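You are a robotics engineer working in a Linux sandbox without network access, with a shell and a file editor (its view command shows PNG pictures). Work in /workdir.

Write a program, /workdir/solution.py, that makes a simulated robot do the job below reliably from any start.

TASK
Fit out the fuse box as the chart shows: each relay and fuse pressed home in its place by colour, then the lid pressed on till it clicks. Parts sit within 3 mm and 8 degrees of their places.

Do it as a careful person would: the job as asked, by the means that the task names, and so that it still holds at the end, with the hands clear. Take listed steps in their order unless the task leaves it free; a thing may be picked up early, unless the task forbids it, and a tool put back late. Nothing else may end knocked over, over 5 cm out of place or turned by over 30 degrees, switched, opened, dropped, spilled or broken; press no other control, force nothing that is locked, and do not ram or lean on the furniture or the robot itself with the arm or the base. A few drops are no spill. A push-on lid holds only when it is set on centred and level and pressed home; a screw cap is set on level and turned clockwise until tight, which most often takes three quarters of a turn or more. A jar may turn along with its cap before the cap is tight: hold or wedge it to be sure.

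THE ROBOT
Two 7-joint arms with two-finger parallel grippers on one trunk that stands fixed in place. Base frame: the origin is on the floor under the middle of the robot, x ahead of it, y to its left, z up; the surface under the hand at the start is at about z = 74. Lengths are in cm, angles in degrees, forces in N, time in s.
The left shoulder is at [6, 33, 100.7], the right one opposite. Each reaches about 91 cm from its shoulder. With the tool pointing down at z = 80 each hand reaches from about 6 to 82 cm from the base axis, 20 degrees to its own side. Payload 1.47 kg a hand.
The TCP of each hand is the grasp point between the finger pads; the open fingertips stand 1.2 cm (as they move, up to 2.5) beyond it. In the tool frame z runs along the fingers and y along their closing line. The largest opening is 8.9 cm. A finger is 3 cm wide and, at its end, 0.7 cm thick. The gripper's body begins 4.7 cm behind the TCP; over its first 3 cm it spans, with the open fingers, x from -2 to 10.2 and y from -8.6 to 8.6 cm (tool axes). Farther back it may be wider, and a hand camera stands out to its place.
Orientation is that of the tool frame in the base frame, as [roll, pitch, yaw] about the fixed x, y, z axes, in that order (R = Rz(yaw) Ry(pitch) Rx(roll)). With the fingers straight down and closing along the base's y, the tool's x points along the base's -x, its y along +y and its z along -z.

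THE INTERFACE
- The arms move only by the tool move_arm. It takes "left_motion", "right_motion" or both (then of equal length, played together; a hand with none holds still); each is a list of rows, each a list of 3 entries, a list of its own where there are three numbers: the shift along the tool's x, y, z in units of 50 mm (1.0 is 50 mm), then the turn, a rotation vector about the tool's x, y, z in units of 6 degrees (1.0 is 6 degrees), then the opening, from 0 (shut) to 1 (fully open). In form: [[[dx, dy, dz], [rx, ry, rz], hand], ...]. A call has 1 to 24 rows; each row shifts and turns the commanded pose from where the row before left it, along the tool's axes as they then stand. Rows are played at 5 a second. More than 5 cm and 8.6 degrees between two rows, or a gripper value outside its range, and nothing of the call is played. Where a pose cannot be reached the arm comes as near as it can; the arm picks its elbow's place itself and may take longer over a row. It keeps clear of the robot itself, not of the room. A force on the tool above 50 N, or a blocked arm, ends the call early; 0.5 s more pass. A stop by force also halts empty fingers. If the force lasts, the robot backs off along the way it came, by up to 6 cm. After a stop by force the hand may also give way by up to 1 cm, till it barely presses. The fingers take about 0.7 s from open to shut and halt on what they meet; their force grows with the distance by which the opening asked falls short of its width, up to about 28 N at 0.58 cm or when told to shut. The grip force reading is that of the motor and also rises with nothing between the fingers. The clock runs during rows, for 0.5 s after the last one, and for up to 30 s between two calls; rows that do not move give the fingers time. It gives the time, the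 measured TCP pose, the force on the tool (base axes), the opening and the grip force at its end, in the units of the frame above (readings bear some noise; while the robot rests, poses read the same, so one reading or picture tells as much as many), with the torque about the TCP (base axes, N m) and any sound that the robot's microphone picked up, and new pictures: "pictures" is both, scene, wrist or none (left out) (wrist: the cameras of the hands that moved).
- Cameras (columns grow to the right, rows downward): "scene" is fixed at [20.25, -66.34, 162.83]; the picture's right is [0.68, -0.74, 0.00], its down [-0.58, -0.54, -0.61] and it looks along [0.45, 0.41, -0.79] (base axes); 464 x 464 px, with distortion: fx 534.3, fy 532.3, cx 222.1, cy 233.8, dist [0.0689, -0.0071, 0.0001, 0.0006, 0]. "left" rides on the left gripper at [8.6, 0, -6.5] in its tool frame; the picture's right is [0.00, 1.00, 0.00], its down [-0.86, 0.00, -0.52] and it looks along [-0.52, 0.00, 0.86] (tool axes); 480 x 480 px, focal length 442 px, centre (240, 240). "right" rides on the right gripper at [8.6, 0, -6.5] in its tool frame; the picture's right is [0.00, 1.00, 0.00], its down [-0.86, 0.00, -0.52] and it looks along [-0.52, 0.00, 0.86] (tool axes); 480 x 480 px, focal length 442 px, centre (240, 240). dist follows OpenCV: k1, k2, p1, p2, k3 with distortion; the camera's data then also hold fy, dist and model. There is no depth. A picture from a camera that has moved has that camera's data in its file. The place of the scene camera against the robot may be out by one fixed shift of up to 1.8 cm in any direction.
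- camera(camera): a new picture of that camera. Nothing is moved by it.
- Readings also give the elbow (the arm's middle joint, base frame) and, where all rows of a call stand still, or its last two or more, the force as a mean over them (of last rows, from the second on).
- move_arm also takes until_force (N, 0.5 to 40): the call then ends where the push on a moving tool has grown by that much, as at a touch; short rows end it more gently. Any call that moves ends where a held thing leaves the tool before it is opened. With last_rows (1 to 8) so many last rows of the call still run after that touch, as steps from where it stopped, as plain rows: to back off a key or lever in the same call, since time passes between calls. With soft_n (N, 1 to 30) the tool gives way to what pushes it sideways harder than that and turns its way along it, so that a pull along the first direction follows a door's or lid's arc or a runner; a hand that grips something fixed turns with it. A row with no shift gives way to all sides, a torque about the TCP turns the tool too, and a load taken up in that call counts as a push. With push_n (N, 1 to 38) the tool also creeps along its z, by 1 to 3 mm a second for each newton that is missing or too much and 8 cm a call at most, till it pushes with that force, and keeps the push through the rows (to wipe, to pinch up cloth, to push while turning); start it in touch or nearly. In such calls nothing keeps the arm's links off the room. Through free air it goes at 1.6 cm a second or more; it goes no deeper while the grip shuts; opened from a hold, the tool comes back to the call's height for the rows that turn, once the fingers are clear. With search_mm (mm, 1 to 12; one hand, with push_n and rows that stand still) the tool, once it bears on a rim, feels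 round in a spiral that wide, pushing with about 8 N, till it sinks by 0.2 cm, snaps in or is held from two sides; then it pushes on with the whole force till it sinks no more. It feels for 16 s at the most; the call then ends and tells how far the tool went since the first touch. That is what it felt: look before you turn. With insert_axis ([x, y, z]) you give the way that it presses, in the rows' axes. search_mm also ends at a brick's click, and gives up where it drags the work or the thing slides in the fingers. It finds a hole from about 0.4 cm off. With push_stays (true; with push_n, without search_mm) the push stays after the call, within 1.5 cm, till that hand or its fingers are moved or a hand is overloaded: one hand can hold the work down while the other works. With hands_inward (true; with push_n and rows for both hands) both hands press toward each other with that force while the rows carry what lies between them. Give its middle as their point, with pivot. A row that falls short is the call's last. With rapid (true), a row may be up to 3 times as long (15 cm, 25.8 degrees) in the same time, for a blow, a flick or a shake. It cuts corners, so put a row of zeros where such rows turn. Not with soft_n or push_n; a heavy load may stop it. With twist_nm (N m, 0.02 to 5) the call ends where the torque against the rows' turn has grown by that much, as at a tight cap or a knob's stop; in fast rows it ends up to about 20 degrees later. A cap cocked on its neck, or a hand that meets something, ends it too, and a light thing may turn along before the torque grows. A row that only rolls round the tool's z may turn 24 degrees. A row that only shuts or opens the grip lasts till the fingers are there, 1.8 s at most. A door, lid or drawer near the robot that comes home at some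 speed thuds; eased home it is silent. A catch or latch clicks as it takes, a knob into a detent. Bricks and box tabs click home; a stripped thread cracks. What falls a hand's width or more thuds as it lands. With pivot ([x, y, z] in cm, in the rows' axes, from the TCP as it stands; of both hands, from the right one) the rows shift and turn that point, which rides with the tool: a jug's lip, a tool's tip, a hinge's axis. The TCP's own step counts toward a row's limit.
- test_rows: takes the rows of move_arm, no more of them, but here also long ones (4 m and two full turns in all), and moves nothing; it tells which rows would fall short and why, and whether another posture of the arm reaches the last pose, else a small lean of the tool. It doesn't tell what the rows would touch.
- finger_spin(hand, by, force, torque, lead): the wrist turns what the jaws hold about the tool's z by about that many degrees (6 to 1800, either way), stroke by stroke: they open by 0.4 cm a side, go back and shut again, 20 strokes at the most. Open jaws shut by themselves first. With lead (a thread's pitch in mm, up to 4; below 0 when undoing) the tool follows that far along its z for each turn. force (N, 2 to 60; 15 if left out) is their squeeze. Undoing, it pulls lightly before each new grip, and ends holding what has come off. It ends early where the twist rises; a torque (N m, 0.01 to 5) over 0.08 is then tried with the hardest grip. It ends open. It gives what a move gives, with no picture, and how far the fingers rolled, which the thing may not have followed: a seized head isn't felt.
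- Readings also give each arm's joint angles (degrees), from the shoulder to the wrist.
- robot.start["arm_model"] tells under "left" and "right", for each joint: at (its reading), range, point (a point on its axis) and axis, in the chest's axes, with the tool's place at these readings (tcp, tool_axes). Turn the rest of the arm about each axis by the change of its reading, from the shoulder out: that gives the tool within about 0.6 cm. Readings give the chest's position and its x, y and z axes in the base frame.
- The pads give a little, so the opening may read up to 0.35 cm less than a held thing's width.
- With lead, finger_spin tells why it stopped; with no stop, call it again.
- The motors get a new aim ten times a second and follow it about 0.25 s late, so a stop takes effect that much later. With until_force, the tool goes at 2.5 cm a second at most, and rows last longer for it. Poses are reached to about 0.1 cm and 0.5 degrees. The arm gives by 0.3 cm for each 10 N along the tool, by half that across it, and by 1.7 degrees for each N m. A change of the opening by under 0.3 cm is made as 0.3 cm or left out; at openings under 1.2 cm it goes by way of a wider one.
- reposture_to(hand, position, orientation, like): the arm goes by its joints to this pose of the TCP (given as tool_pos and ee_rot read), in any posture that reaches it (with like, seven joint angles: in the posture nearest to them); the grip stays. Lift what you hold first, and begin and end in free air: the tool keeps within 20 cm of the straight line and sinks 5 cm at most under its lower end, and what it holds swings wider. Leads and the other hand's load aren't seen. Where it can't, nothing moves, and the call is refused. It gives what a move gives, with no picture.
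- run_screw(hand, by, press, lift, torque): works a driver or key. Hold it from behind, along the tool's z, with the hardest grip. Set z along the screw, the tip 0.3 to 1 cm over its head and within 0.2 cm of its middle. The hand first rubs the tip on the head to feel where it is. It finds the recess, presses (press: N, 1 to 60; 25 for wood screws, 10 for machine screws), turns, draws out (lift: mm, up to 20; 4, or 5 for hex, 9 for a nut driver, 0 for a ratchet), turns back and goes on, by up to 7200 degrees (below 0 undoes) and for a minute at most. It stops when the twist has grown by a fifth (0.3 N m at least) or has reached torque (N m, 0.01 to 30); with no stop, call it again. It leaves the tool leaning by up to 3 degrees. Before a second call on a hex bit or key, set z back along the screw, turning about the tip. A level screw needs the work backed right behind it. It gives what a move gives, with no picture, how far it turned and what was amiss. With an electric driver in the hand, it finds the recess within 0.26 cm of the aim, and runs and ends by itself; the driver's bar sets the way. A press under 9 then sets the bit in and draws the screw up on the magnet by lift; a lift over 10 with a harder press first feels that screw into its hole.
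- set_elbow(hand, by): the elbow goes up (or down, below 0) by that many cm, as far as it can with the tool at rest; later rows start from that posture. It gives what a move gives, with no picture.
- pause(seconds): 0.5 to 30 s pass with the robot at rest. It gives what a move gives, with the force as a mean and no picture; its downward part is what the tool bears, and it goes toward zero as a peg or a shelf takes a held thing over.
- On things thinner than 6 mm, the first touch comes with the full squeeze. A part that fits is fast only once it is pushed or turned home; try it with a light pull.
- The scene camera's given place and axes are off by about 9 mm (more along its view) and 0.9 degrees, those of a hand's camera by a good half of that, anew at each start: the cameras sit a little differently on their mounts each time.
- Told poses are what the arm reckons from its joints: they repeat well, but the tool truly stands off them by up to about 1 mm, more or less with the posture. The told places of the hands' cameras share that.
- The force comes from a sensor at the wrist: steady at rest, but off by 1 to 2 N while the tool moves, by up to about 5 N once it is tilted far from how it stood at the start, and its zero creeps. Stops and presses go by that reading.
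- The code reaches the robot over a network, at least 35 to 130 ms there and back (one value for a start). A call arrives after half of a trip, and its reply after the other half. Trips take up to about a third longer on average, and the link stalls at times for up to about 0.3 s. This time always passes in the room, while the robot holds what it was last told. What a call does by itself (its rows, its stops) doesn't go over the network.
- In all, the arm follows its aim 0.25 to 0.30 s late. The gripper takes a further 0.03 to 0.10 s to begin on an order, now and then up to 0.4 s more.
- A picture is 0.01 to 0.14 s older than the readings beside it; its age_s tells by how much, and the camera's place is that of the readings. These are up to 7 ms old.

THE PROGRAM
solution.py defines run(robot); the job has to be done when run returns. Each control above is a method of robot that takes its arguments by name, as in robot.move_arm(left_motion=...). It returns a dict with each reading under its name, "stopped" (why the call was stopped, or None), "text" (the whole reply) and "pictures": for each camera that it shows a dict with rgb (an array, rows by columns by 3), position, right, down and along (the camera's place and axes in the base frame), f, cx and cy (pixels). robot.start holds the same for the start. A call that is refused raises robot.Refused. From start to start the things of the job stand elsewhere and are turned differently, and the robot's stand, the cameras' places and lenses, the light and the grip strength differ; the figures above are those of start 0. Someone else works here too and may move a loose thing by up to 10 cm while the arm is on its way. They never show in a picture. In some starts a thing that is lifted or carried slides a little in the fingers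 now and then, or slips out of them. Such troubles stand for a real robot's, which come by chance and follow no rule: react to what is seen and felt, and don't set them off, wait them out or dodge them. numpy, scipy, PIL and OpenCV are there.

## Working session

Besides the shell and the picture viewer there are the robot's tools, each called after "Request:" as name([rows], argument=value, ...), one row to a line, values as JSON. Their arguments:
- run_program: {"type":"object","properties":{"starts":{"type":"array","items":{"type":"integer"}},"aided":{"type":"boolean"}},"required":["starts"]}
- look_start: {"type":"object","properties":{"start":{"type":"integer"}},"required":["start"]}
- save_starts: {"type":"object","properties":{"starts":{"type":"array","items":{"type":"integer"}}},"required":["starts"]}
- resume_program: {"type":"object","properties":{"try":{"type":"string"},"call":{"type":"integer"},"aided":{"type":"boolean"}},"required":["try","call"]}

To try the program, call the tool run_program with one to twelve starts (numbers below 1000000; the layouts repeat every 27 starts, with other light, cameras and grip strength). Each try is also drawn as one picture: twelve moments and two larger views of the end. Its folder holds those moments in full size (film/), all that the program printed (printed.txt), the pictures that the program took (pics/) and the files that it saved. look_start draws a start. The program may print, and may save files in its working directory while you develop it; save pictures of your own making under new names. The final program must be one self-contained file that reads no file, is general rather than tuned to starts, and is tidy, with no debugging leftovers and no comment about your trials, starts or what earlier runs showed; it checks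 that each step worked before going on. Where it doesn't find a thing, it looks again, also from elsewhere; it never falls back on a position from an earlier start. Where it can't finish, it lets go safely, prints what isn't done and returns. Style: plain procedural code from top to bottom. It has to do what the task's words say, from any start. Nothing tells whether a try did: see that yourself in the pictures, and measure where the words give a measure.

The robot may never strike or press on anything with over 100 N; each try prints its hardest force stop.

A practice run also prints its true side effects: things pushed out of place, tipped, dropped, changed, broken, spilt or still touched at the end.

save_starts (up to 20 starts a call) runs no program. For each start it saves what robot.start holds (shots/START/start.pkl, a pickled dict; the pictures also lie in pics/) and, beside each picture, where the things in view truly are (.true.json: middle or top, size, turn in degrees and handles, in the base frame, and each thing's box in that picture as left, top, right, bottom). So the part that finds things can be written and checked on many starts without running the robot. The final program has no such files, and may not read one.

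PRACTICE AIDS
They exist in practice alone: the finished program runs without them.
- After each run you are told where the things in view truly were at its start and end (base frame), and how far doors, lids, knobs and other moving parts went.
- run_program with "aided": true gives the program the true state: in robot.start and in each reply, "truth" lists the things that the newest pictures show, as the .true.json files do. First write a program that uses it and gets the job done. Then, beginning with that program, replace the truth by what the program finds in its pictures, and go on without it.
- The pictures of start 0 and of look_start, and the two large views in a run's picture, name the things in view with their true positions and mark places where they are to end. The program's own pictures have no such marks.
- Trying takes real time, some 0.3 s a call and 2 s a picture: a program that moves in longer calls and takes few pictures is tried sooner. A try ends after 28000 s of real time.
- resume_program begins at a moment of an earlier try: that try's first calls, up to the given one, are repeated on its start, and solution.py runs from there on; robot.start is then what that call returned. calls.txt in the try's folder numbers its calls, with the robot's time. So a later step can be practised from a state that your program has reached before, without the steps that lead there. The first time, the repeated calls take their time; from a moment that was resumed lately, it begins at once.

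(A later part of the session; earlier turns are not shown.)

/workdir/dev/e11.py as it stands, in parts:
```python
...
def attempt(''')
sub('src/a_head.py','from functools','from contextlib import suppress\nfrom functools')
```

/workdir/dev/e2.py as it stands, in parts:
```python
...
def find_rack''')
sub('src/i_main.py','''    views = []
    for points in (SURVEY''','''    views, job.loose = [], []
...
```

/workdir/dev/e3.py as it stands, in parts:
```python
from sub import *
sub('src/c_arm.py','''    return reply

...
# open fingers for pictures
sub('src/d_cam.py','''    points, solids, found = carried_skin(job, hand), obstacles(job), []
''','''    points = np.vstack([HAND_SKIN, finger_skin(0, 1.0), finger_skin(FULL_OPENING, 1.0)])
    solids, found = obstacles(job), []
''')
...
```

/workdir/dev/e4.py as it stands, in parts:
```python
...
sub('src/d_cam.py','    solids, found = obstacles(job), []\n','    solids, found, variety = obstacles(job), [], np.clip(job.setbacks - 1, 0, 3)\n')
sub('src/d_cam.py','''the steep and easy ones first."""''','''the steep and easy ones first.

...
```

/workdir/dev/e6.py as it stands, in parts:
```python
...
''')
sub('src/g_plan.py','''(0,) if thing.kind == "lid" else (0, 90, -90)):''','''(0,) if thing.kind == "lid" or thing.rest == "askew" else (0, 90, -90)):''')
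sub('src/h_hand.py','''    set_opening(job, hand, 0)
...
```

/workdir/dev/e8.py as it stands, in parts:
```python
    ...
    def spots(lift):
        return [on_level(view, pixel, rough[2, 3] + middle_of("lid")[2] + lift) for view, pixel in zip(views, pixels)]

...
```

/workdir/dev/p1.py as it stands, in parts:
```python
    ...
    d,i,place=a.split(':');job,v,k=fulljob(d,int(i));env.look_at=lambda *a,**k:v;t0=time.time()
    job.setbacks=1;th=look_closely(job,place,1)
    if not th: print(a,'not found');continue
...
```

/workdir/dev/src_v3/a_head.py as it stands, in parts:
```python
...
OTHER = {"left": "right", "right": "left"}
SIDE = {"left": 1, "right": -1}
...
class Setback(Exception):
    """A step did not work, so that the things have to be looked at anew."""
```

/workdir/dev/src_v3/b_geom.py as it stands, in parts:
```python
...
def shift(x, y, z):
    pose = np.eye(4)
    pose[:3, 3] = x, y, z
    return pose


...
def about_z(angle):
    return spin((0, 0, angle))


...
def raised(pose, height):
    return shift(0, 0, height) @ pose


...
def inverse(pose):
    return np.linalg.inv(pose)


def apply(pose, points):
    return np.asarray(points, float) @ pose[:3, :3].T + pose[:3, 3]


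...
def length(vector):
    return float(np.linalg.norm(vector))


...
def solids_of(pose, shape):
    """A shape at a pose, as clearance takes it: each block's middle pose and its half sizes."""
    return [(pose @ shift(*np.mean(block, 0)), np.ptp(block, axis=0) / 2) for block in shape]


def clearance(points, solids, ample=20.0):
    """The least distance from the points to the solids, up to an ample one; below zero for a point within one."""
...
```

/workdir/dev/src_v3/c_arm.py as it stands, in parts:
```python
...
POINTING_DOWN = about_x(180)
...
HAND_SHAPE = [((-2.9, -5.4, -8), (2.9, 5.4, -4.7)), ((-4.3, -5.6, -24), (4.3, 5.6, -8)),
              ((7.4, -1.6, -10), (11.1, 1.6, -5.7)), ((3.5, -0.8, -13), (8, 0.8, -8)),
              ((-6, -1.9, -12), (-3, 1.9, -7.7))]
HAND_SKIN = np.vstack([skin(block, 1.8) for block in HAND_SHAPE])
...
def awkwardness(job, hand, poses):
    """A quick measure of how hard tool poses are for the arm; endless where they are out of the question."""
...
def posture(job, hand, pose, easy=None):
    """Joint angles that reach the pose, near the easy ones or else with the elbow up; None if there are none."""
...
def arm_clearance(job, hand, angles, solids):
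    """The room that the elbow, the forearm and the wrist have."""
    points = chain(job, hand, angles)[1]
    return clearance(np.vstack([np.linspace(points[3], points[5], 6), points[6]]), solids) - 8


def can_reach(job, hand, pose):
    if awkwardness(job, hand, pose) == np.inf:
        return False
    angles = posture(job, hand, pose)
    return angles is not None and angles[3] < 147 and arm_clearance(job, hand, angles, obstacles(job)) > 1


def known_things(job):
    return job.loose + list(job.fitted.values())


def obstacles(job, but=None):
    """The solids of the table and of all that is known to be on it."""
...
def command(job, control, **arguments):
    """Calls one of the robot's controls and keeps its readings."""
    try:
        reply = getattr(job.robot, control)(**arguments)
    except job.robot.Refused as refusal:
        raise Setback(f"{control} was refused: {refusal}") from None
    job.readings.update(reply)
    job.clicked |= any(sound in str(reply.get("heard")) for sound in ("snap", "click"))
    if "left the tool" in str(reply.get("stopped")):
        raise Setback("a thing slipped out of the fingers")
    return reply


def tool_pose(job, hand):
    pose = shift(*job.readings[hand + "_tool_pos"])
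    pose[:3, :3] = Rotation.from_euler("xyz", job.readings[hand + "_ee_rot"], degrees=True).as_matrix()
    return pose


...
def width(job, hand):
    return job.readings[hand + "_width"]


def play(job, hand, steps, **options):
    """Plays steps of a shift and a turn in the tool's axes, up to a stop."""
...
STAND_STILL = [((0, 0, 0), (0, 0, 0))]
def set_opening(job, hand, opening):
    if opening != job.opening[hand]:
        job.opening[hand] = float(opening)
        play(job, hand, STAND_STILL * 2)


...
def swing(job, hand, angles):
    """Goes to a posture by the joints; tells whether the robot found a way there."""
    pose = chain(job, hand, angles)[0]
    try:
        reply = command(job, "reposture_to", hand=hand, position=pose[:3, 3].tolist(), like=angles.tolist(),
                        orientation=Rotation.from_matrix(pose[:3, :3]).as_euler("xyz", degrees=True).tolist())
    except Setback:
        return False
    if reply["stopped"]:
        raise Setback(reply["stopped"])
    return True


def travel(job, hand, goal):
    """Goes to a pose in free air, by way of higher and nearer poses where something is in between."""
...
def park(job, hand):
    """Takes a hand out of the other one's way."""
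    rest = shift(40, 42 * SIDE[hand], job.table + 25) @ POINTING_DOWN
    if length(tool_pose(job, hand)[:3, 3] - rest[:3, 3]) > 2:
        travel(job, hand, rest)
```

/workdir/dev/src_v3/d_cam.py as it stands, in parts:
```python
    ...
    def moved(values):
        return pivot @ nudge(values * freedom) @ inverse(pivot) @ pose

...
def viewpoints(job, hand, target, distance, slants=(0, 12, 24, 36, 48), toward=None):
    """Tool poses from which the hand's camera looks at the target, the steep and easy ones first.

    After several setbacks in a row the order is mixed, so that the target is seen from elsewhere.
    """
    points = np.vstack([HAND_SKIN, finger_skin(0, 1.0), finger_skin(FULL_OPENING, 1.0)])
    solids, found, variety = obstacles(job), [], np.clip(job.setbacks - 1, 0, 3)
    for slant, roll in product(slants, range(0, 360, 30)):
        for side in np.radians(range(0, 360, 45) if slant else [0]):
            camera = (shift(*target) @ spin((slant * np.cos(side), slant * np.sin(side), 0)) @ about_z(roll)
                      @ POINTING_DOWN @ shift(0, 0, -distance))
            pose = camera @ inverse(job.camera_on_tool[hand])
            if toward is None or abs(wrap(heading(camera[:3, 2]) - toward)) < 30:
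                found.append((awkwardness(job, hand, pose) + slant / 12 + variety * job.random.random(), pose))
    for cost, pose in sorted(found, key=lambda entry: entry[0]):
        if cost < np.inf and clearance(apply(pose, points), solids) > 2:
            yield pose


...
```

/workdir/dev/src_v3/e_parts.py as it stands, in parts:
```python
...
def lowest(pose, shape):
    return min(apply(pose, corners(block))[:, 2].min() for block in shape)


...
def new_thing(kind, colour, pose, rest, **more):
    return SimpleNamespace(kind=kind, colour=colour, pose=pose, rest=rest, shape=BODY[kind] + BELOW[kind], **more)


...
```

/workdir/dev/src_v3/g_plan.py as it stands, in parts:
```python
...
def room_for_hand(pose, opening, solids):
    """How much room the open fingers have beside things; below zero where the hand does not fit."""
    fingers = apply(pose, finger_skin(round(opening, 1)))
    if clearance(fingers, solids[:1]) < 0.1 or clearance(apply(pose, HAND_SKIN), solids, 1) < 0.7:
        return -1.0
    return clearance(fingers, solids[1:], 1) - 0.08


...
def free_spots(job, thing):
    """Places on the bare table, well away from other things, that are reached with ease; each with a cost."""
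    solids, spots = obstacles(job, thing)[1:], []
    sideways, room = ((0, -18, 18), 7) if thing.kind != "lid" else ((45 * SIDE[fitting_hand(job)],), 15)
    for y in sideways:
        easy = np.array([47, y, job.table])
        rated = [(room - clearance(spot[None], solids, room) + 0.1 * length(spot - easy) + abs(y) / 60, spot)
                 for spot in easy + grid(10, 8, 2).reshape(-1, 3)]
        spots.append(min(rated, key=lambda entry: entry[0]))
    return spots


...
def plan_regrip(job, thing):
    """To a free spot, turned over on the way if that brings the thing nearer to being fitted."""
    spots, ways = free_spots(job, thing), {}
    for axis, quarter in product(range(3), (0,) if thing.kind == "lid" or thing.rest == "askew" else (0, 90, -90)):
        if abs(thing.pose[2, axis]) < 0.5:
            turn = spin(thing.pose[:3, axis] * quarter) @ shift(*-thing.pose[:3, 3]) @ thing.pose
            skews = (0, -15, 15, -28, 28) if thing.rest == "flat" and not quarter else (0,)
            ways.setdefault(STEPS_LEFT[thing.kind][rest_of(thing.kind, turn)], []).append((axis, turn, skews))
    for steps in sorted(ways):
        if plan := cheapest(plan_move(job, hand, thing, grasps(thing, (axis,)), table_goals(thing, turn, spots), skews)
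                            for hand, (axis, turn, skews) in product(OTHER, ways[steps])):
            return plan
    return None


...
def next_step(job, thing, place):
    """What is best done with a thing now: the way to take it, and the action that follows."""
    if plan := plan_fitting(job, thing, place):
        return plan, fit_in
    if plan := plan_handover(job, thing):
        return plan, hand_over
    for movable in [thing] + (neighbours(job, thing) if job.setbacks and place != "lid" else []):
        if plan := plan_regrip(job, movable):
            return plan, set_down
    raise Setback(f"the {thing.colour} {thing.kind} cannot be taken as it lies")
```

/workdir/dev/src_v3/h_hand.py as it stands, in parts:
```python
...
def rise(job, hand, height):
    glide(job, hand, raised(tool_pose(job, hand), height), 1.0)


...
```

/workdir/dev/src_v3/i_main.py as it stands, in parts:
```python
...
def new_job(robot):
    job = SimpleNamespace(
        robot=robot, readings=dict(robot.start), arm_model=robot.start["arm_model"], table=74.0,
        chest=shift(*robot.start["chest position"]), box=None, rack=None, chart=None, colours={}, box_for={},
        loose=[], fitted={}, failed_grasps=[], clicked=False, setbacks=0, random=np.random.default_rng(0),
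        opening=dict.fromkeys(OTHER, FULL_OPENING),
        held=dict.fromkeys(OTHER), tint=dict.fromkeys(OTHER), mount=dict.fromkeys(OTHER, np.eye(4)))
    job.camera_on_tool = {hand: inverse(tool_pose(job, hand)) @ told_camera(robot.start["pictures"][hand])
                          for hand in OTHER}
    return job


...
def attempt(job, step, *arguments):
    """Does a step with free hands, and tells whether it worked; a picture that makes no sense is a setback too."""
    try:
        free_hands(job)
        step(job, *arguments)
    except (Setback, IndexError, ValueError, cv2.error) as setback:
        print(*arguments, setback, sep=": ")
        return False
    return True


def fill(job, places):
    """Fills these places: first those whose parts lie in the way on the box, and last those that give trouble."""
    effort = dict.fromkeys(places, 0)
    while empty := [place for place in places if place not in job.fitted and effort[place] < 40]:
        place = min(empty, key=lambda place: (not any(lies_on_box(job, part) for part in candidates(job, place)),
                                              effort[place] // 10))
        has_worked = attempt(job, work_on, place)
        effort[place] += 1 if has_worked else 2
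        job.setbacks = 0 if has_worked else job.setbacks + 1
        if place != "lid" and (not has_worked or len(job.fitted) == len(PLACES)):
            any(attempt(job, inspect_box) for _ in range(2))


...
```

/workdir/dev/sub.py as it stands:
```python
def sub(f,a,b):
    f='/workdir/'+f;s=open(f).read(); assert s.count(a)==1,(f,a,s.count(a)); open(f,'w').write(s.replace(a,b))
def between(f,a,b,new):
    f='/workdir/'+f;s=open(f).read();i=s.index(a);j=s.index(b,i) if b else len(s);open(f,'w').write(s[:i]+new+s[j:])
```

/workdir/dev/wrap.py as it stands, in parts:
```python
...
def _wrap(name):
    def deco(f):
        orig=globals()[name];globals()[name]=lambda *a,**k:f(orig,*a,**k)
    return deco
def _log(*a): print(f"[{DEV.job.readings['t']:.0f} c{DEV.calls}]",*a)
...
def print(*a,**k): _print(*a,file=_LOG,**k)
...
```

```bash
cd /workdir; cat dev/sab.py; cut -c1-200 runs/024_start109/log.txt | head -30; cat dev/d1.py dev/sub.py dev/fv.py dev/sv.py; ls -la runs/*/views.pkl | awk '{print $5/1e6,$9}' | tail -50
```

```text
SAB=SimpleNamespace(done=set(),rng=None,lost={},place=None)
def sab_target(job,thing,key):
    u=SAB.rng.uniform
    box=apply(job.box,(u(-5,5),u(-9,9),0));rack=apply(job.rack,(u(-3.5,3.5),u(-8,8),0));gap=apply(job.box,(u(-7,5),u(12,18),-3))
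    return dict(R3=box,F8=box,F9=box,F3=box,F5=box,lid=apply(job.box,(u(-2,2),u(-1,0)**3*14,0))).get(key)
@_wrap('work_on')
def _(o,job,place):
    SAB.place=place
    if SAB.lost.get(place,0)>=8: job.setbacks=9;raise Setback('given up')
    try: o(job,place)
    except Setback as s:
        if 'can be found' in str(s) or 'cannot be' in str(s): SAB.lost[place]=SAB.lost.get(place,0)+1
        raise
@_wrap('carry')
def _(o,job,hand,goal):
    SAB.rng=SAB.rng or np.random.default_rng(int(abs(job.box[0,3])*1e4));t=job.held[hand];p=sab_target(job,t,SAB.place)
    if p is not None and SAB.place not in SAB.done:
        for src in (goal,tool_pose(job,hand)@t.in_hand):
            pose=src.copy();pose[:3,3]=p;pose=raised(pose,p[2]+4.2-lowest(pose,t.shape))
            if can_reach(job,hand,pose@inverse(t.in_hand)):
                SAB.done.add(SAB.place);o(job,hand,pose)
                set_opening(job,hand,min(8.9,width(job,hand)+1.5));play(job,hand,STAND_STILL*3);rise(job,hand,2);set_opening(job,hand,0)
                raise Setback('STAGED DROP')
    o(job,hand,goal)
[113 c73] box [ 63.03 -19.99  78.45] [ 63.06 -20.    78.49] rack [-6.53 28.46 -2.75] True 15 ['blac', 'blac', 'blue', 'blue', 'brow', 'gree', 'gree', 'grey', 'oran', 'oran', 'purp', 'red', 'whit', 'ye
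[133 c76] R1 black flat [71.21  2.13 75.4 ]  -> set_down right cost 7.3 tilt -30 open 3.1 cpu 3 v23 k73
[150 c84]     closed right 2.8 27.6 [0.0, 0.0, 0.4]
[154 c87] refused reposture_to right [16. 63.  8. 42. 23. 72. 92.] [ -15.    7.    7.  141.   73.   64. -144.] [71.  1. 87.] [ 47. -20.  87.]
[167 c92]     move_arm {'until_force': 3} stopped in row 6 (right hand): the force on the tool changed by as muc | heard None F 1 []
[173 c97] R1 black upright [ 47.06 -18.07  76.43]  -> fit_in right cost 1.4 tilt 0 open 4.0 cpu 0 v24 k94
[181 c101]     closed right 2.8 28.0 [-0.1, 0.5, 0.2]
[195 c108]     move_arm {'push_n': 30, 'search_mm': 4} stopped in row 10 (right hand): it sank and bears again, or is held fr | heard None F 1 [[-0.06, 0.05, -0.61]]
[195 c108]     pushed [4.16 7.56 0.4 ] 2.8 [0.5, 0.5, -0.8]
[204 c114]     move_arm {'push_n': 32} None | heard snap F 31 []
[206 c115]     pushed [ 4.12  7.56 -0.08] 2.8 [2.8, 1.1, 2.9]
[216 c121] R2 grey flat [76.51 18.44 75.4 ]  -> set_down left cost 1.8 tilt 10 open 4.0 cpu 7 v25 k117
[233 c126]     closed left 2.8 27.8 [0.1, -0.9, 0.3]
[256 c139] R2 grey flat [ 46.96 -18.06  75.4 ]  -> set_down left cost 4.9 tilt -35 open 4.0 cpu 7 v26 k135
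[275 c145]     closed left 2.8 27.5 [0.5, -0.9, 1.1]
[298 c159] R2 grey upright [ 46.98 -18.04  76.43]  -> fit_in right cost 0.5 tilt -0 open 4.0 cpu 0 v27 k153
[307 c163]     closed right 2.8 27.7 [-0.3, 0.4, 0.1]
[320 c171]     move_arm {'push_n': 30, 'search_mm': 4} stopped in row 10 (right hand): it sank and bears again, or is held fr | heard snap F 1 [[-0.04, 0.03, -1.04]]
[320 c171]     pushed [ 4.14  2.55 -0.03] 2.8 [0.2, 0.6, -0.7]
[330 c177] R3 white flat [65.41  0.38 75.4 ]  -> set_down left cost 1.5 tilt -0 open 4.0 cpu 12 v28 k173
[350 c181]     closed left 2.8 27.4 [0.2, -0.2, 0.2]
[372 c194] R3 white flat [ 47.05 -18.02  75.4 ]  -> set_down left cost 4.9 tilt -35 open 4.0 cpu 4 v29 k190
[389 c200]     closed left 2.8 27.8 [0.5, -1.0, 1.0]
[399 c205]     move_arm {'until_force': 3} stopped in row 9 (left hand): the force on the tool changed by as much | heard None F 1 []
[409 c211] R3 white upright [ 47.04 -18.01  76.43]  -> fit_in right cost 0.5 tilt -0 open 4.0 cpu 0 v30 k207
[418 c215]     closed right 2.8 28.2 [-0.4, 0.2, -0.4]
[435 c222]     move_arm {'push_n': 30, 'search_mm': 4} stopped in row 10 (right hand): it sank and bears again, or is held fr | heard None F 1 [[-0.22, -0.02, -0.38]]
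[435 c222]     pushed [ 4.08 -2.47  0.78] 2.8 [-0.9, 0.3, 0.3]
[441 c226]     move_arm {'push_n': 26} None | heard snap F 23 []
[443 c227]     pushed [ 4.09 -2.45  0.41] 2.8 [2.6, 1.2, 2.2]
# outcome of each drop
import sys,re,glob,itertools
for f in sorted(glob.glob(f'/workdir/runs/{sys.argv[1]}/log.txt')):
    ev=[]
    for l in open(f):
        if 'inspect' in l and len(sys.argv)<3: break
        if m:=re.match(r'(\w+): (.*)',l):
            t=m.group(2);k=next((b for a,b in (('STAGED','DROP'),('can be found','lost'),('be found','lost'),('cannot be taken','notake'),('proper grip','nogrip'),('touched','touch'),('go into','noin'),('go home','nohome'),('slipped','SLIP'),('clear way','noway')) if a in t),t[:30]);ev.append((m.group(1),k))
        elif m:=re.search(r'\] (\w+) .*-> (\w)',l): ev.append((m.group(1),m.group(2)))
    print(f.split('/')[-2],'; '.join(p+' '+' '.join(g) for p,g in ((p,[e[1] for e in g]) for p,g in itertools.groupby(ev,lambda e:e[0])) if any(len(x)>1 for x in g) or len(g)>3))
def sub(f,a,b):
    f='/workdir/'+f;s=open(f).read(); assert s.count(a)==1,(f,a,s.count(a)); open(f,'w').write(s.replace(a,b))
def between(f,a,b,new):
    f='/workdir/'+f;s=open(f).read();i=s.index(a);j=s.index(b,i) if b else len(s);open(f,'w').write(s[:i]+new+s[j:])
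# fv.py pattern: close-look views before each 'cannot be taken'/'can be found' (first per place)
from env import *
import re
I=[];L=[]
for d in sorted(glob.glob('/workdir/runs/'+sys.argv[1])):
    d=d.split('/')[-1];V=runviews(d);seen=set();last=0
    for l in open(f'/workdir/runs/{d}/log.txt'):
        if m:=re.search(r' v(\d+)',l): last=int(m[1])
        if ('cannot be taken' in l or 'can be found' in l) and l[:2] not in seen:
            seen.add(l[:2]);i=last+1;job,v,r=getview(d,i);P=find_parts(job,v)
            if 'grey' in l or 'white' in l or 'black' in l: P+=find_camouflaged(job,v,'black' if 'black' in l else 'grey',1)
            print(d,i,l.strip(),[(p.colour,p.rest,spot_of(p)) for p in P if length(project(v,spot_of(p))-240)<110])
            v.rgb=np.clip(255*(v.rgb/255)**.7,0,255);I.append(draw(v,P));L.append(f'{d[-7:]}:{i} {l[:2]}')
mont(I,'/workdir/v/a.png',4,.7,L)
# sv.py scale cols run:idx,idx ...   (parts drawn where the picture was a look)
from env import *
I=[];L=[]
for a in sys.argv[3:]:
    d,ix=a.split(':')
    for i in map(int,ix.split(',')):
        job,v,r=getview(d,i);h=job.held[v.hand]
        if h: h.pose=v.tool@h.in_hand;P=[h]
        else: P=find_parts(job,v);print(d,i,r['where'][-4:-2],[(p.colour,p.kind[0],p.rest,spot_of(p)) for p in P])
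        I.append(draw(v,P));L.append(f'{d[-7:]}:{i}')
mont(I,'/workdir/v/a.png',int(sys.argv[2]),float(sys.argv[1]),L)
28.5481 runs/014_start7/views.pkl
27.6995 runs/014_start9/views.pkl
30.1098 runs/016_start1/views.pkl
29.3108 runs/016_start10/views.pkl
14.1192 runs/016_start12/views.pkl
31.2578 runs/016_start13/views.pkl
9.42188 runs/016_start15/views.pkl
14.2003 runs/016_start18/views.pkl
8.80869 runs/016_start19/views.pkl
14.1526 runs/016_start20/views.pkl
16.6788 runs/016_start22/views.pkl
19.2965 runs/016_start3/views.pkl
10.2223 runs/016_start4/views.pkl
9.61967 runs/016_start8/views.pkl
37.8924 runs/018_start10/views.pkl
23.4739 runs/018_start13/views.pkl
20.427 runs/018_start15/views.pkl
34.9541 runs/018_start18/views.pkl
38.7359 runs/018_start2/views.pkl
19.9773 runs/018_start21/views.pkl
25.1308 runs/018_start5/views.pkl
26.9661 runs/018_start7/views.pkl
13.7499 runs/019_start38/views.pkl
18.1886 runs/019_start41/views.pkl
12.6938 runs/019_start43/views.pkl
13.6538 runs/019_start44/views.pkl
12.3383 runs/019_start46/views.pkl
12.2623 runs/019_start47/views.pkl
13.976 runs/019_start48/views.pkl
13.4656 runs/019_start50/views.pkl
13.4005 runs/019_start51/views.pkl
12.1259 runs/019_start53/views.pkl
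12.6369 runs/020_start21/views.pkl
33.8724 runs/022_start29/views.pkl
35.0105 runs/022_start31/views.pkl
20.1636 runs/022_start32/views.pkl
32.3836 runs/022_start33/views.pkl
29.0951 runs/022_start34/views.pkl
15.0718 runs/023_start108/views.pkl
17.1783 runs/023_start110/views.pkl
19.2715 runs/023_start111/views.pkl
14.2042 runs/023_start112/views.pkl
14.5803 runs/023_start113/views.pkl
13.0638 runs/023_start114/views.pkl
22.9284 runs/023_start115/views.pkl
13.3029 runs/023_start116/views.pkl
13.3955 runs/023_start117/views.pkl
22.8417 runs/023_start118/views.pkl
13.1205 runs/023_start120/views.pkl
15.0551 runs/024_start109/views.pkl
```

```bash
cd /workdir/dev; cat > e1.py <<'E'
from sub import *
sub('src/a_head.py','''so that the things have to be looked at anew."""
''','''so that the things have to be looked at anew."""


class Refusal(Setback):
    """The robot would not do a call, and nothing has moved."""
''')
sub('src/c_arm.py','raise Setback(f"{control} was refused','raise Refusal(f"{control} was refused')
sub('src/c_arm.py','''    except Setback:
        return False
    if reply["stopped"]:''','''    except Refusal:
        return False
    if reply["stopped"]:''')
between('src/c_arm.py','def can_reach','def known_things','''def rest_pose(job, hand):
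    return shift(34, 54 * SIDE[hand], job.table + 25) @ POINTING_DOWN


def can_reach(job, hand, pose):
    """Whether the arm can take this pose, with room for its links and for the other hand at rest."""
    if (awkwardness(job, hand, pose) == np.inf
            or clearance(apply(pose, HAND_SKIN), solids_of(rest_pose(job, OTHER[hand]), HAND_SHAPE)) < 6):
        return False
    angles = posture(job, hand, pose)
    return angles is not None and angles[3] < 147 and arm_clearance(job, hand, angles, obstacles(job)) > 1


def whim(job):
    """A random cost that grows with the effort that a step has taken so far, so that it is tried in other ways."""
    return np.clip(job.effort / 2 - 1, 0, 3) * job.random.random()


''')
between('src/c_arm.py','    rest = shift(40, 42',None,'''    if length((tool_pose(job, hand) - rest_pose(job, hand))[:3, 3]) > 2:
        travel(job, hand, rest_pose(job, hand))

''')
sub('src/d_cam.py','''the steep and easy ones first.

    After several setbacks in a row the order is mixed, so that the target is seen from elsewhere.
    """''','''the steep and easy ones first."""''')
sub('src/d_cam.py','solids, found, variety = obstacles(job), [], np.clip(job.setbacks - 1, 0, 3)','solids, found = obstacles(job), []')
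sub('src/d_cam.py','variety * job.random.random()','whim(job)')
sub('src/g_plan.py','''        spots.append(min(rated, key=lambda entry: entry[0]))
''','''        cost, spot = min(rated, key=lambda entry: entry[0])
        spots.append((cost + whim(job), spot))
''')
sub('src/g_plan.py','for steps in sorted(ways):','for steps in sorted(ways, key=lambda steps: steps + whim(job)):')
sub('src/g_plan.py','if job.setbacks and place','if job.effort > 3 and place')
sub('src/i_main.py','setbacks=0','effort=0')
sub('src/i_main.py','''        has_worked = attempt(job, work_on, place)
        effort[place] += 1 if has_worked else 2
        job.setbacks = 0 if has_worked else job.setbacks + 1
''','''        job.effort = effort[place]
        has_worked = attempt(job, work_on, place)
        effort[place] += 1 if has_worked else 2
''')
sub('src/i_main.py','''        print(*arguments, setback, sep=": ")
''','''        print(*arguments, setback, sep=": ")
        job.effort += 2
''')
E
python e1.py; grep -n setbacks ../src/*.py; sed -i 's/job.setbacks=9/job.effort=9/' sab.py; sed -i 's/job.setbacks=1/job.effort=4/' p1.py
cat > sab2.py <<'E'
SAB=SimpleNamespace(done=set(),rng=None,lost={},place=None)
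def sab_target(job,thing,key):
    u=SAB.rng.uniform
    lid=next(t for t in job.loose if t.kind=='lid').pose[:3,3] if key!='lid' else np.zeros(3)
    behind=apply(job.box,(u(9,13),u(-14,16),-4.4));a=u(60,300)*np.pi/180
    atlid=np.r_[lid[:2]+np.array([np.cos(a)*11,np.sin(a)*14]),job.table]
    return dict(R1=behind,R2=behind,R4=behind,F6=behind,F8=behind,R3=atlid).get(key)
@_wrap('work_on')
def _(o,job,place):
    SAB.place=place
    if SAB.lost.get(place,0)>=2 or place not in('R1','R2','R3','R4','F6','F8') or place in SAB.done and SAB.lost.get(place+'ok'): job.fitted[place]=new_thing('fuse','none',shift(0,0,0),'upright',family='red');return
    try: o(job,place);SAB.lost[place+'ok']=place in SAB.done
    except Setback as s:
        if 'STAGED' not in str(s): SAB.lost[place]=SAB.lost.get(place,0)+1
        raise
@_wrap('inspect_box')
def _(o,job): pass
@_wrap('carry')
def _(o,job,hand,goal):
    SAB.rng=SAB.rng or np.random.default_rng(int(abs(job.box[0,3])*1e4));t=job.held[hand]
    for _ in range(6):
      p=sab_target(job,t,SAB.place)
      if p is not None and SAB.place not in SAB.done:
        for src,yaw in product((tool_pose(job,hand)@t.in_hand,goal),(0,-30,30,-60,60,-90,90,-120,120)):
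            pose=about_z(yaw)@src;pose[:3,3]=p;pose=raised(pose,p[2]+7-lowest(pose,t.shape))
            if can_reach(job,hand,pose@inverse(t.in_hand)) and room_for_hand(pose@inverse(t.in_hand),6,obstacles(job))>.5:
                SAB.done.add(SAB.place);o(job,hand,pose);_log('drop at',p)
                set_opening(job,hand,min(8.9,width(job,hand)+1.5));play(job,hand,STAND_STILL*3);rise(job,hand,2);job.held[hand]=None
                raise Setback('STAGED DROP')
    o(job,hand,goal)
E
cd ..; ./mk.sh dev dev/sab2.py
```

```text
1847 solution.py
```

Request:
run_program(starts=[109,1,5,11,14,20])

```text
start 109: the program ran to its end; ended at 1363 s after 678 calls; force stops 1, the hardest at 50 N; side effects: none; picture: runs/025_start109/film.png
truly, at the start (base frame, cm): green fuse middle [54.2, 8.5, 76.1], turned 90.0 degrees; blue fuse middle [58.8, 4.9, 76.1], turned 90.0 degrees; yellow fuse middle [39.1, 6.8, 74.4], turned 97.0 degrees; red fuse middle [58.8, 8.5, 76.1], turned 90.0 degrees; orange fuse middle [44.2, -8.4, 74.4], turned 177.0 degrees; orange fuse middle [66.5, 21.9, 74.4], turned -112.0 degrees; green fuse middle [51.2, -2.4, 74.4], turned 89.0 degrees; blue fuse middle [58.8, 1.3, 76.1], turned 90.0 degrees; yellow fuse middle [44.2, 12.7, 74.4], turned -67.0 degrees; black relay middle [71.1, 2.7, 75.4], turned 101.0 degrees; grey relay middle [76.1, 18.1, 75.4], turned -135.0 degrees; white relay middle [64.9, 0.3, 75.4], turned -167.0 degrees; brown relay middle [69.4, 9.1, 75.4], turned -73.0 degrees; fuse box lid middle [52.9, -59.7, 77.1], turned 86.0 degrees; purple fuse middle [58.8, 12.1, 76.1], turned 90.0 degrees
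truly, at the end (base frame, cm): 
fitted 14 real 1803 cpu 447

start 1: the program ran to its end; ended at 999 s after 481 calls; force stops 0; side effects: none; picture: runs/025_start1/film.png
truly, at the start (base frame, cm): green fuse middle [54.2, 8.5, 76.1], turned 90.0 degrees; blue fuse middle [58.8, 4.9, 76.1], turned 90.0 degrees; yellow fuse middle [39.1, 6.8, 74.4], turned 97.0 degrees; red fuse middle [58.8, 8.5, 76.1], turned 90.0 degrees; orange fuse middle [44.2, -8.4, 74.4], turned 177.0 degrees; orange fuse middle [66.5, 21.9, 74.4], turned -112.0 degrees; green fuse middle [51.2, -2.4, 74.4], turned 89.0 degrees; blue fuse middle [58.8, 1.3, 76.1], turned 90.0 degrees; yellow fuse middle [44.2, 12.7, 74.4], turned -67.0 degrees; black relay middle [71.1, 2.7, 75.4], turned 101.0 degrees; grey relay middle [76.1, 18.1, 75.4], turned -135.0 degrees; white relay middle [64.9, 0.3, 75.4], turned -167.0 degrees; brown relay middle [69.4, 9.1, 75.4], turned -73.0 degrees; fuse box lid middle [52.9, -59.7, 77.1], turned 86.0 degrees; purple fuse middle [58.8, 12.1, 76.1], turned 90.0 degrees
truly, at the end (base frame, cm): green fuse middle [54.2, 8.5, 76.1], turned 90.0 degrees; blue fuse middle [62.6, -21.8, 78.9], turned 90.0 degrees; yellow fuse middle [39.1, 6.8, 74.4], turned 97.0 degrees; red fuse middle [58.8, 8.5, 76.1], turned 90.0 degrees; orange fuse middle [62.6, -14.6, 78.9], turned 90.0 degrees; orange fuse middle [77.5, -24.9, 74.4], turned -105.0 degrees; green fuse middle [51.2, -2.4, 74.4], turned 89.0 degrees; blue fuse middle [74.4, -19.5, 74.4], turned 86.0 degrees; black relay middle [47.4, -17.6, 75.4], turned -148.0 degrees; grey relay middle [45.1, 21.4, 75.4], turned -166.0 degrees; white relay middle [37.5, -1.9,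 75.4], turned 4.0 degrees; brown relay middle [53.4, 26.3, 75.4], turned -62.0 degrees; fuse box lid middle [52.9, -59.7, 77.1], turned 86.0 degrees
fitted 14 real 1254 cpu 244

start 5: the program ran to its end; ended at 851 s after 432 calls; force stops 0; side effects: none; picture: runs/025_start5/film.png
truly, at the start (base frame, cm): green fuse middle [59.2, 3.5, 76.1], turned 90.0 degrees; blue fuse middle [63.8, -0.1, 76.1], turned 90.0 degrees; yellow fuse middle [59.2, 10.7, 76.1], turned 90.0 degrees; red fuse middle [69.6, 1.4, 74.4], turned -74.0 degrees; orange fuse middle [58.9, -12.5, 74.8], turned 170.0 degrees; orange fuse middle [63.8, 10.7, 76.1], turned 90.0 degrees; green fuse middle [50.3, -12.8, 74.4], turned -73.0 degrees; blue fuse middle [53.4, -20.3, 74.4], turned 130.0 degrees; yellow fuse middle [42.2, 4.0, 74.4], turned 166.0 degrees; black relay middle [76.5, -0.8, 75.4], turned -26.0 degrees; grey relay middle [70.8, 10.3, 75.4], turned 57.0 degrees; white relay middle [76.2, -7.3, 75.4], turned 119.0 degrees; brown relay middle [81.7, 8.9, 75.4], turned 51.0 degrees; fuse box lid middle [78.7, -54.0, 77.1], turned -114.0 degrees; purple fuse middle [63.8, 7.1, 76.1], turned 90.0 degrees
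truly, at the end (base frame, cm): green fuse middle [59.2, 3.5, 76.1], turned 90.0 degrees; blue fuse middle [67.6, -26.8, 78.9], turned 90.0 degrees; yellow fuse middle [59.2, 10.7, 76.1], turned 90.0 degrees; red fuse middle [69.6, 1.4, 74.4], turned -74.0 degrees; orange fuse middle [80.5, -20.5, 74.4], turned 4.0 degrees; blue fuse middle [81.6, -24.5, 74.4], turned -93.0 degrees; yellow fuse middle [42.2, 4.0, 74.4], turned 166.0 degrees; black relay middle [47.5, 18.1, 75.4], turned 99.0 degrees; grey relay middle [49.0, -1.9, 75.9], turned -93.0 degrees; white relay middle [72.2, -27.5, 79.2], turned 91.0 degrees; fuse box lid middle [78.7, -54.0, 77.1], turned -114.0 degrees
fitted 14 real 1072 cpu 199

start 11: the program ran to its end; ended at 703 s after 371 calls; force stops 0; side effects: none; picture: runs/025_start11/film.png
truly, at the start (base frame, cm): green fuse middle [54.2, 8.5, 76.1], turned 90.0 degrees; blue fuse middle [58.8, 4.9, 76.1], turned 90.0 degrees; yellow fuse middle [43.2, 18.5, 74.4], turned 146.0 degrees; red fuse middle [58.8, 8.5, 76.1], turned 90.0 degrees; orange fuse middle [54.2, 1.3, 76.1], turned 90.0 degrees; orange fuse middle [63.9, 25.0, 74.4], turned 42.0 degrees; green fuse middle [54.2, 4.9, 76.1], turned 90.0 degrees; blue fuse middle [58.8, 1.3, 76.1], turned 90.0 degrees; yellow fuse middle [52.0, 20.3, 74.4], turned -98.0 degrees; black relay middle [72.6, 4.8, 75.4], turned -21.0 degrees; grey relay middle [72.8, 18.4, 75.4], turned 76.0 degrees; white relay middle [67.0, 0.6, 75.4], turned -94.0 degrees; brown relay middle [79.0, 13.7, 75.4], turned -27.0 degrees; fuse box lid middle [50.7, -51.0, 77.1], turned 74.0 degrees; purple fuse middle [58.8, 12.1, 76.1], turned 90.0 degrees
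truly, at the end (base frame, cm): green fuse middle [54.2, 8.5, 76.1], turned 90.0 degrees; blue fuse middle [62.6, -21.8, 78.9], turned 90.0 degrees; red fuse middle [58.8, 8.5, 76.1], turned 90.0 degrees; orange fuse middle [74.2, -42.8, 74.4], turned 98.0 degrees; green fuse middle [54.2, 4.9, 76.1], turned 90.0 degrees; blue fuse middle [74.4, -36.9, 74.4], turned 78.0 degrees; yellow fuse middle [52.0, 20.3, 74.4], turned -98.0 degrees; white relay middle [41.0, -7.9, 75.9], turned -7.0 degrees; fuse box lid middle [50.7, -51.0, 77.1], turned 74.0 degrees
fitted 14 real 916 cpu 167

start 14: the program ran to its end; ended at 1300 s after 606 calls; force stops 0; side effects: none; picture: runs/025_start14/film.png
truly, at the start (base frame, cm): green fuse middle [42.1, 11.1, 74.4], turned 127.0 degrees; blue fuse middle [58.8, 9.9, 76.1], turned 90.0 degrees; yellow fuse middle [40.7, 15.7, 74.4], turned -92.0 degrees; red fuse middle [58.8, 13.5, 76.1], turned 90.0 degrees; orange fuse middle [54.2, 6.3, 76.1], turned 90.0 degrees; orange fuse middle [56.8, 25.3, 74.6], turned 90.0 degrees; green fuse middle [47.0, -0.9, 74.4], turned -87.0 degrees; blue fuse middle [57.9, 1.7, 74.4], turned -99.0 degrees; yellow fuse middle [41.4, 4.7, 74.4], turned 22.0 degrees; black relay middle [71.5, 11.0, 75.4], turned 144.0 degrees; grey relay middle [53.5, 32.7, 75.4], turned 48.0 degrees; white relay middle [66.5, 4.6, 75.4], turned -180.0 degrees; brown relay middle [73.5, 21.3, 75.4], turned -143.0 degrees; fuse box lid middle [57.1, -42.4, 77.1], turned 159.0 degrees; purple fuse middle [58.8, 17.1, 76.1], turned 90.0 degrees
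truly, at the end (base frame, cm): blue fuse middle [80.5, -12.1, 75.4], turned 13.0 degrees; red fuse middle [58.8, 13.5, 76.1], turned 90.0 degrees; orange fuse middle [78.8, -17.5, 74.4], turned -53.0 degrees; green fuse middle [47.0, -0.9, 74.4], turned -87.0 degrees; blue fuse middle [45.6, 24.0, 74.4], turned 1.0 degrees; black relay middle [47.5, -17.9, 75.4], turned -172.0 degrees; white relay middle [48.0, -44.3, 79.8], turned -147.0 degrees; brown relay middle [67.2, -22.5, 79.2], turned 90.0 degrees; fuse box lid middle [57.1, -42.4, 77.1], turned 159.0 degrees
fitted 14 real 1669 cpu 408

start 20: the program ran to its end; ended at 726 s after 377 calls; force stops 0; side effects: none; picture: runs/025_start20/film.png
truly, at the start (base frame, cm): green fuse middle [59.2, 18.5, 76.1], turned 90.0 degrees; blue fuse middle [63.8, 14.9, 76.1], turned 90.0 degrees; yellow fuse middle [36.4, 25.2, 74.4], turned 154.0 degrees; red fuse middle [63.8, 18.5, 76.1], turned 90.0 degrees; orange fuse middle [52.9, -2.4, 74.4], turned -161.0 degrees; orange fuse middle [70.4, 33.6, 74.4], turned -162.0 degrees; green fuse middle [52.9, 7.5, 74.4], turned -35.0 degrees; blue fuse middle [68.4, 7.9, 74.4], turned -163.0 degrees; yellow fuse middle [40.5, 11.5, 74.4], turned -51.0 degrees; black relay middle [74.3, 13.1, 75.9], turned 88.0 degrees; grey relay middle [83.3, 20.9, 75.4], turned -75.0 degrees; white relay middle [77.5, 7.3, 75.4], turned 117.0 degrees; brown relay middle [74.8, 23.0, 75.9], turned 119.0 degrees; fuse box lid middle [71.2, -46.1, 77.1], turned 7.0 degrees; purple fuse middle [63.8, 22.1, 76.1], turned 90.0 degrees
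truly, at the end (base frame, cm): green fuse middle [59.2, 18.5, 76.1], turned 90.0 degrees; blue fuse middle [87.2, -3.3, 74.4], turned -153.0 degrees; yellow fuse middle [36.4, 25.2, 74.4], turned 154.0 degrees; red fuse middle [63.8, 18.5, 76.1], turned 90.0 degrees; orange fuse middle [82.2, 1.3, 74.4], turned 162.0 degrees; orange fuse middle [67.6, -4.6, 78.9], turned 90.0 degrees; green fuse middle [52.9, 7.5, 74.4], turned -35.0 degrees; blue fuse middle [51.3, -3.5, 74.4], turned 57.0 degrees; yellow fuse middle [40.5, 11.5, 74.4], turned -51.0 degrees; black relay middle [72.1, -2.5, 79.2], turned 90.0 degrees; grey relay middle [47.2, -17.6, 75.4], turned -36.0 degrees; white relay middle [47.0, 18.0, 75.9], turned -18.0 degrees; brown relay middle [45.4, 2.4, 75.4], turned 45.0 degrees; fuse box lid middle [71.2, -46.1, 77.1], turned 7.0 degrees
fitted 14 real 958 cpu 159
```

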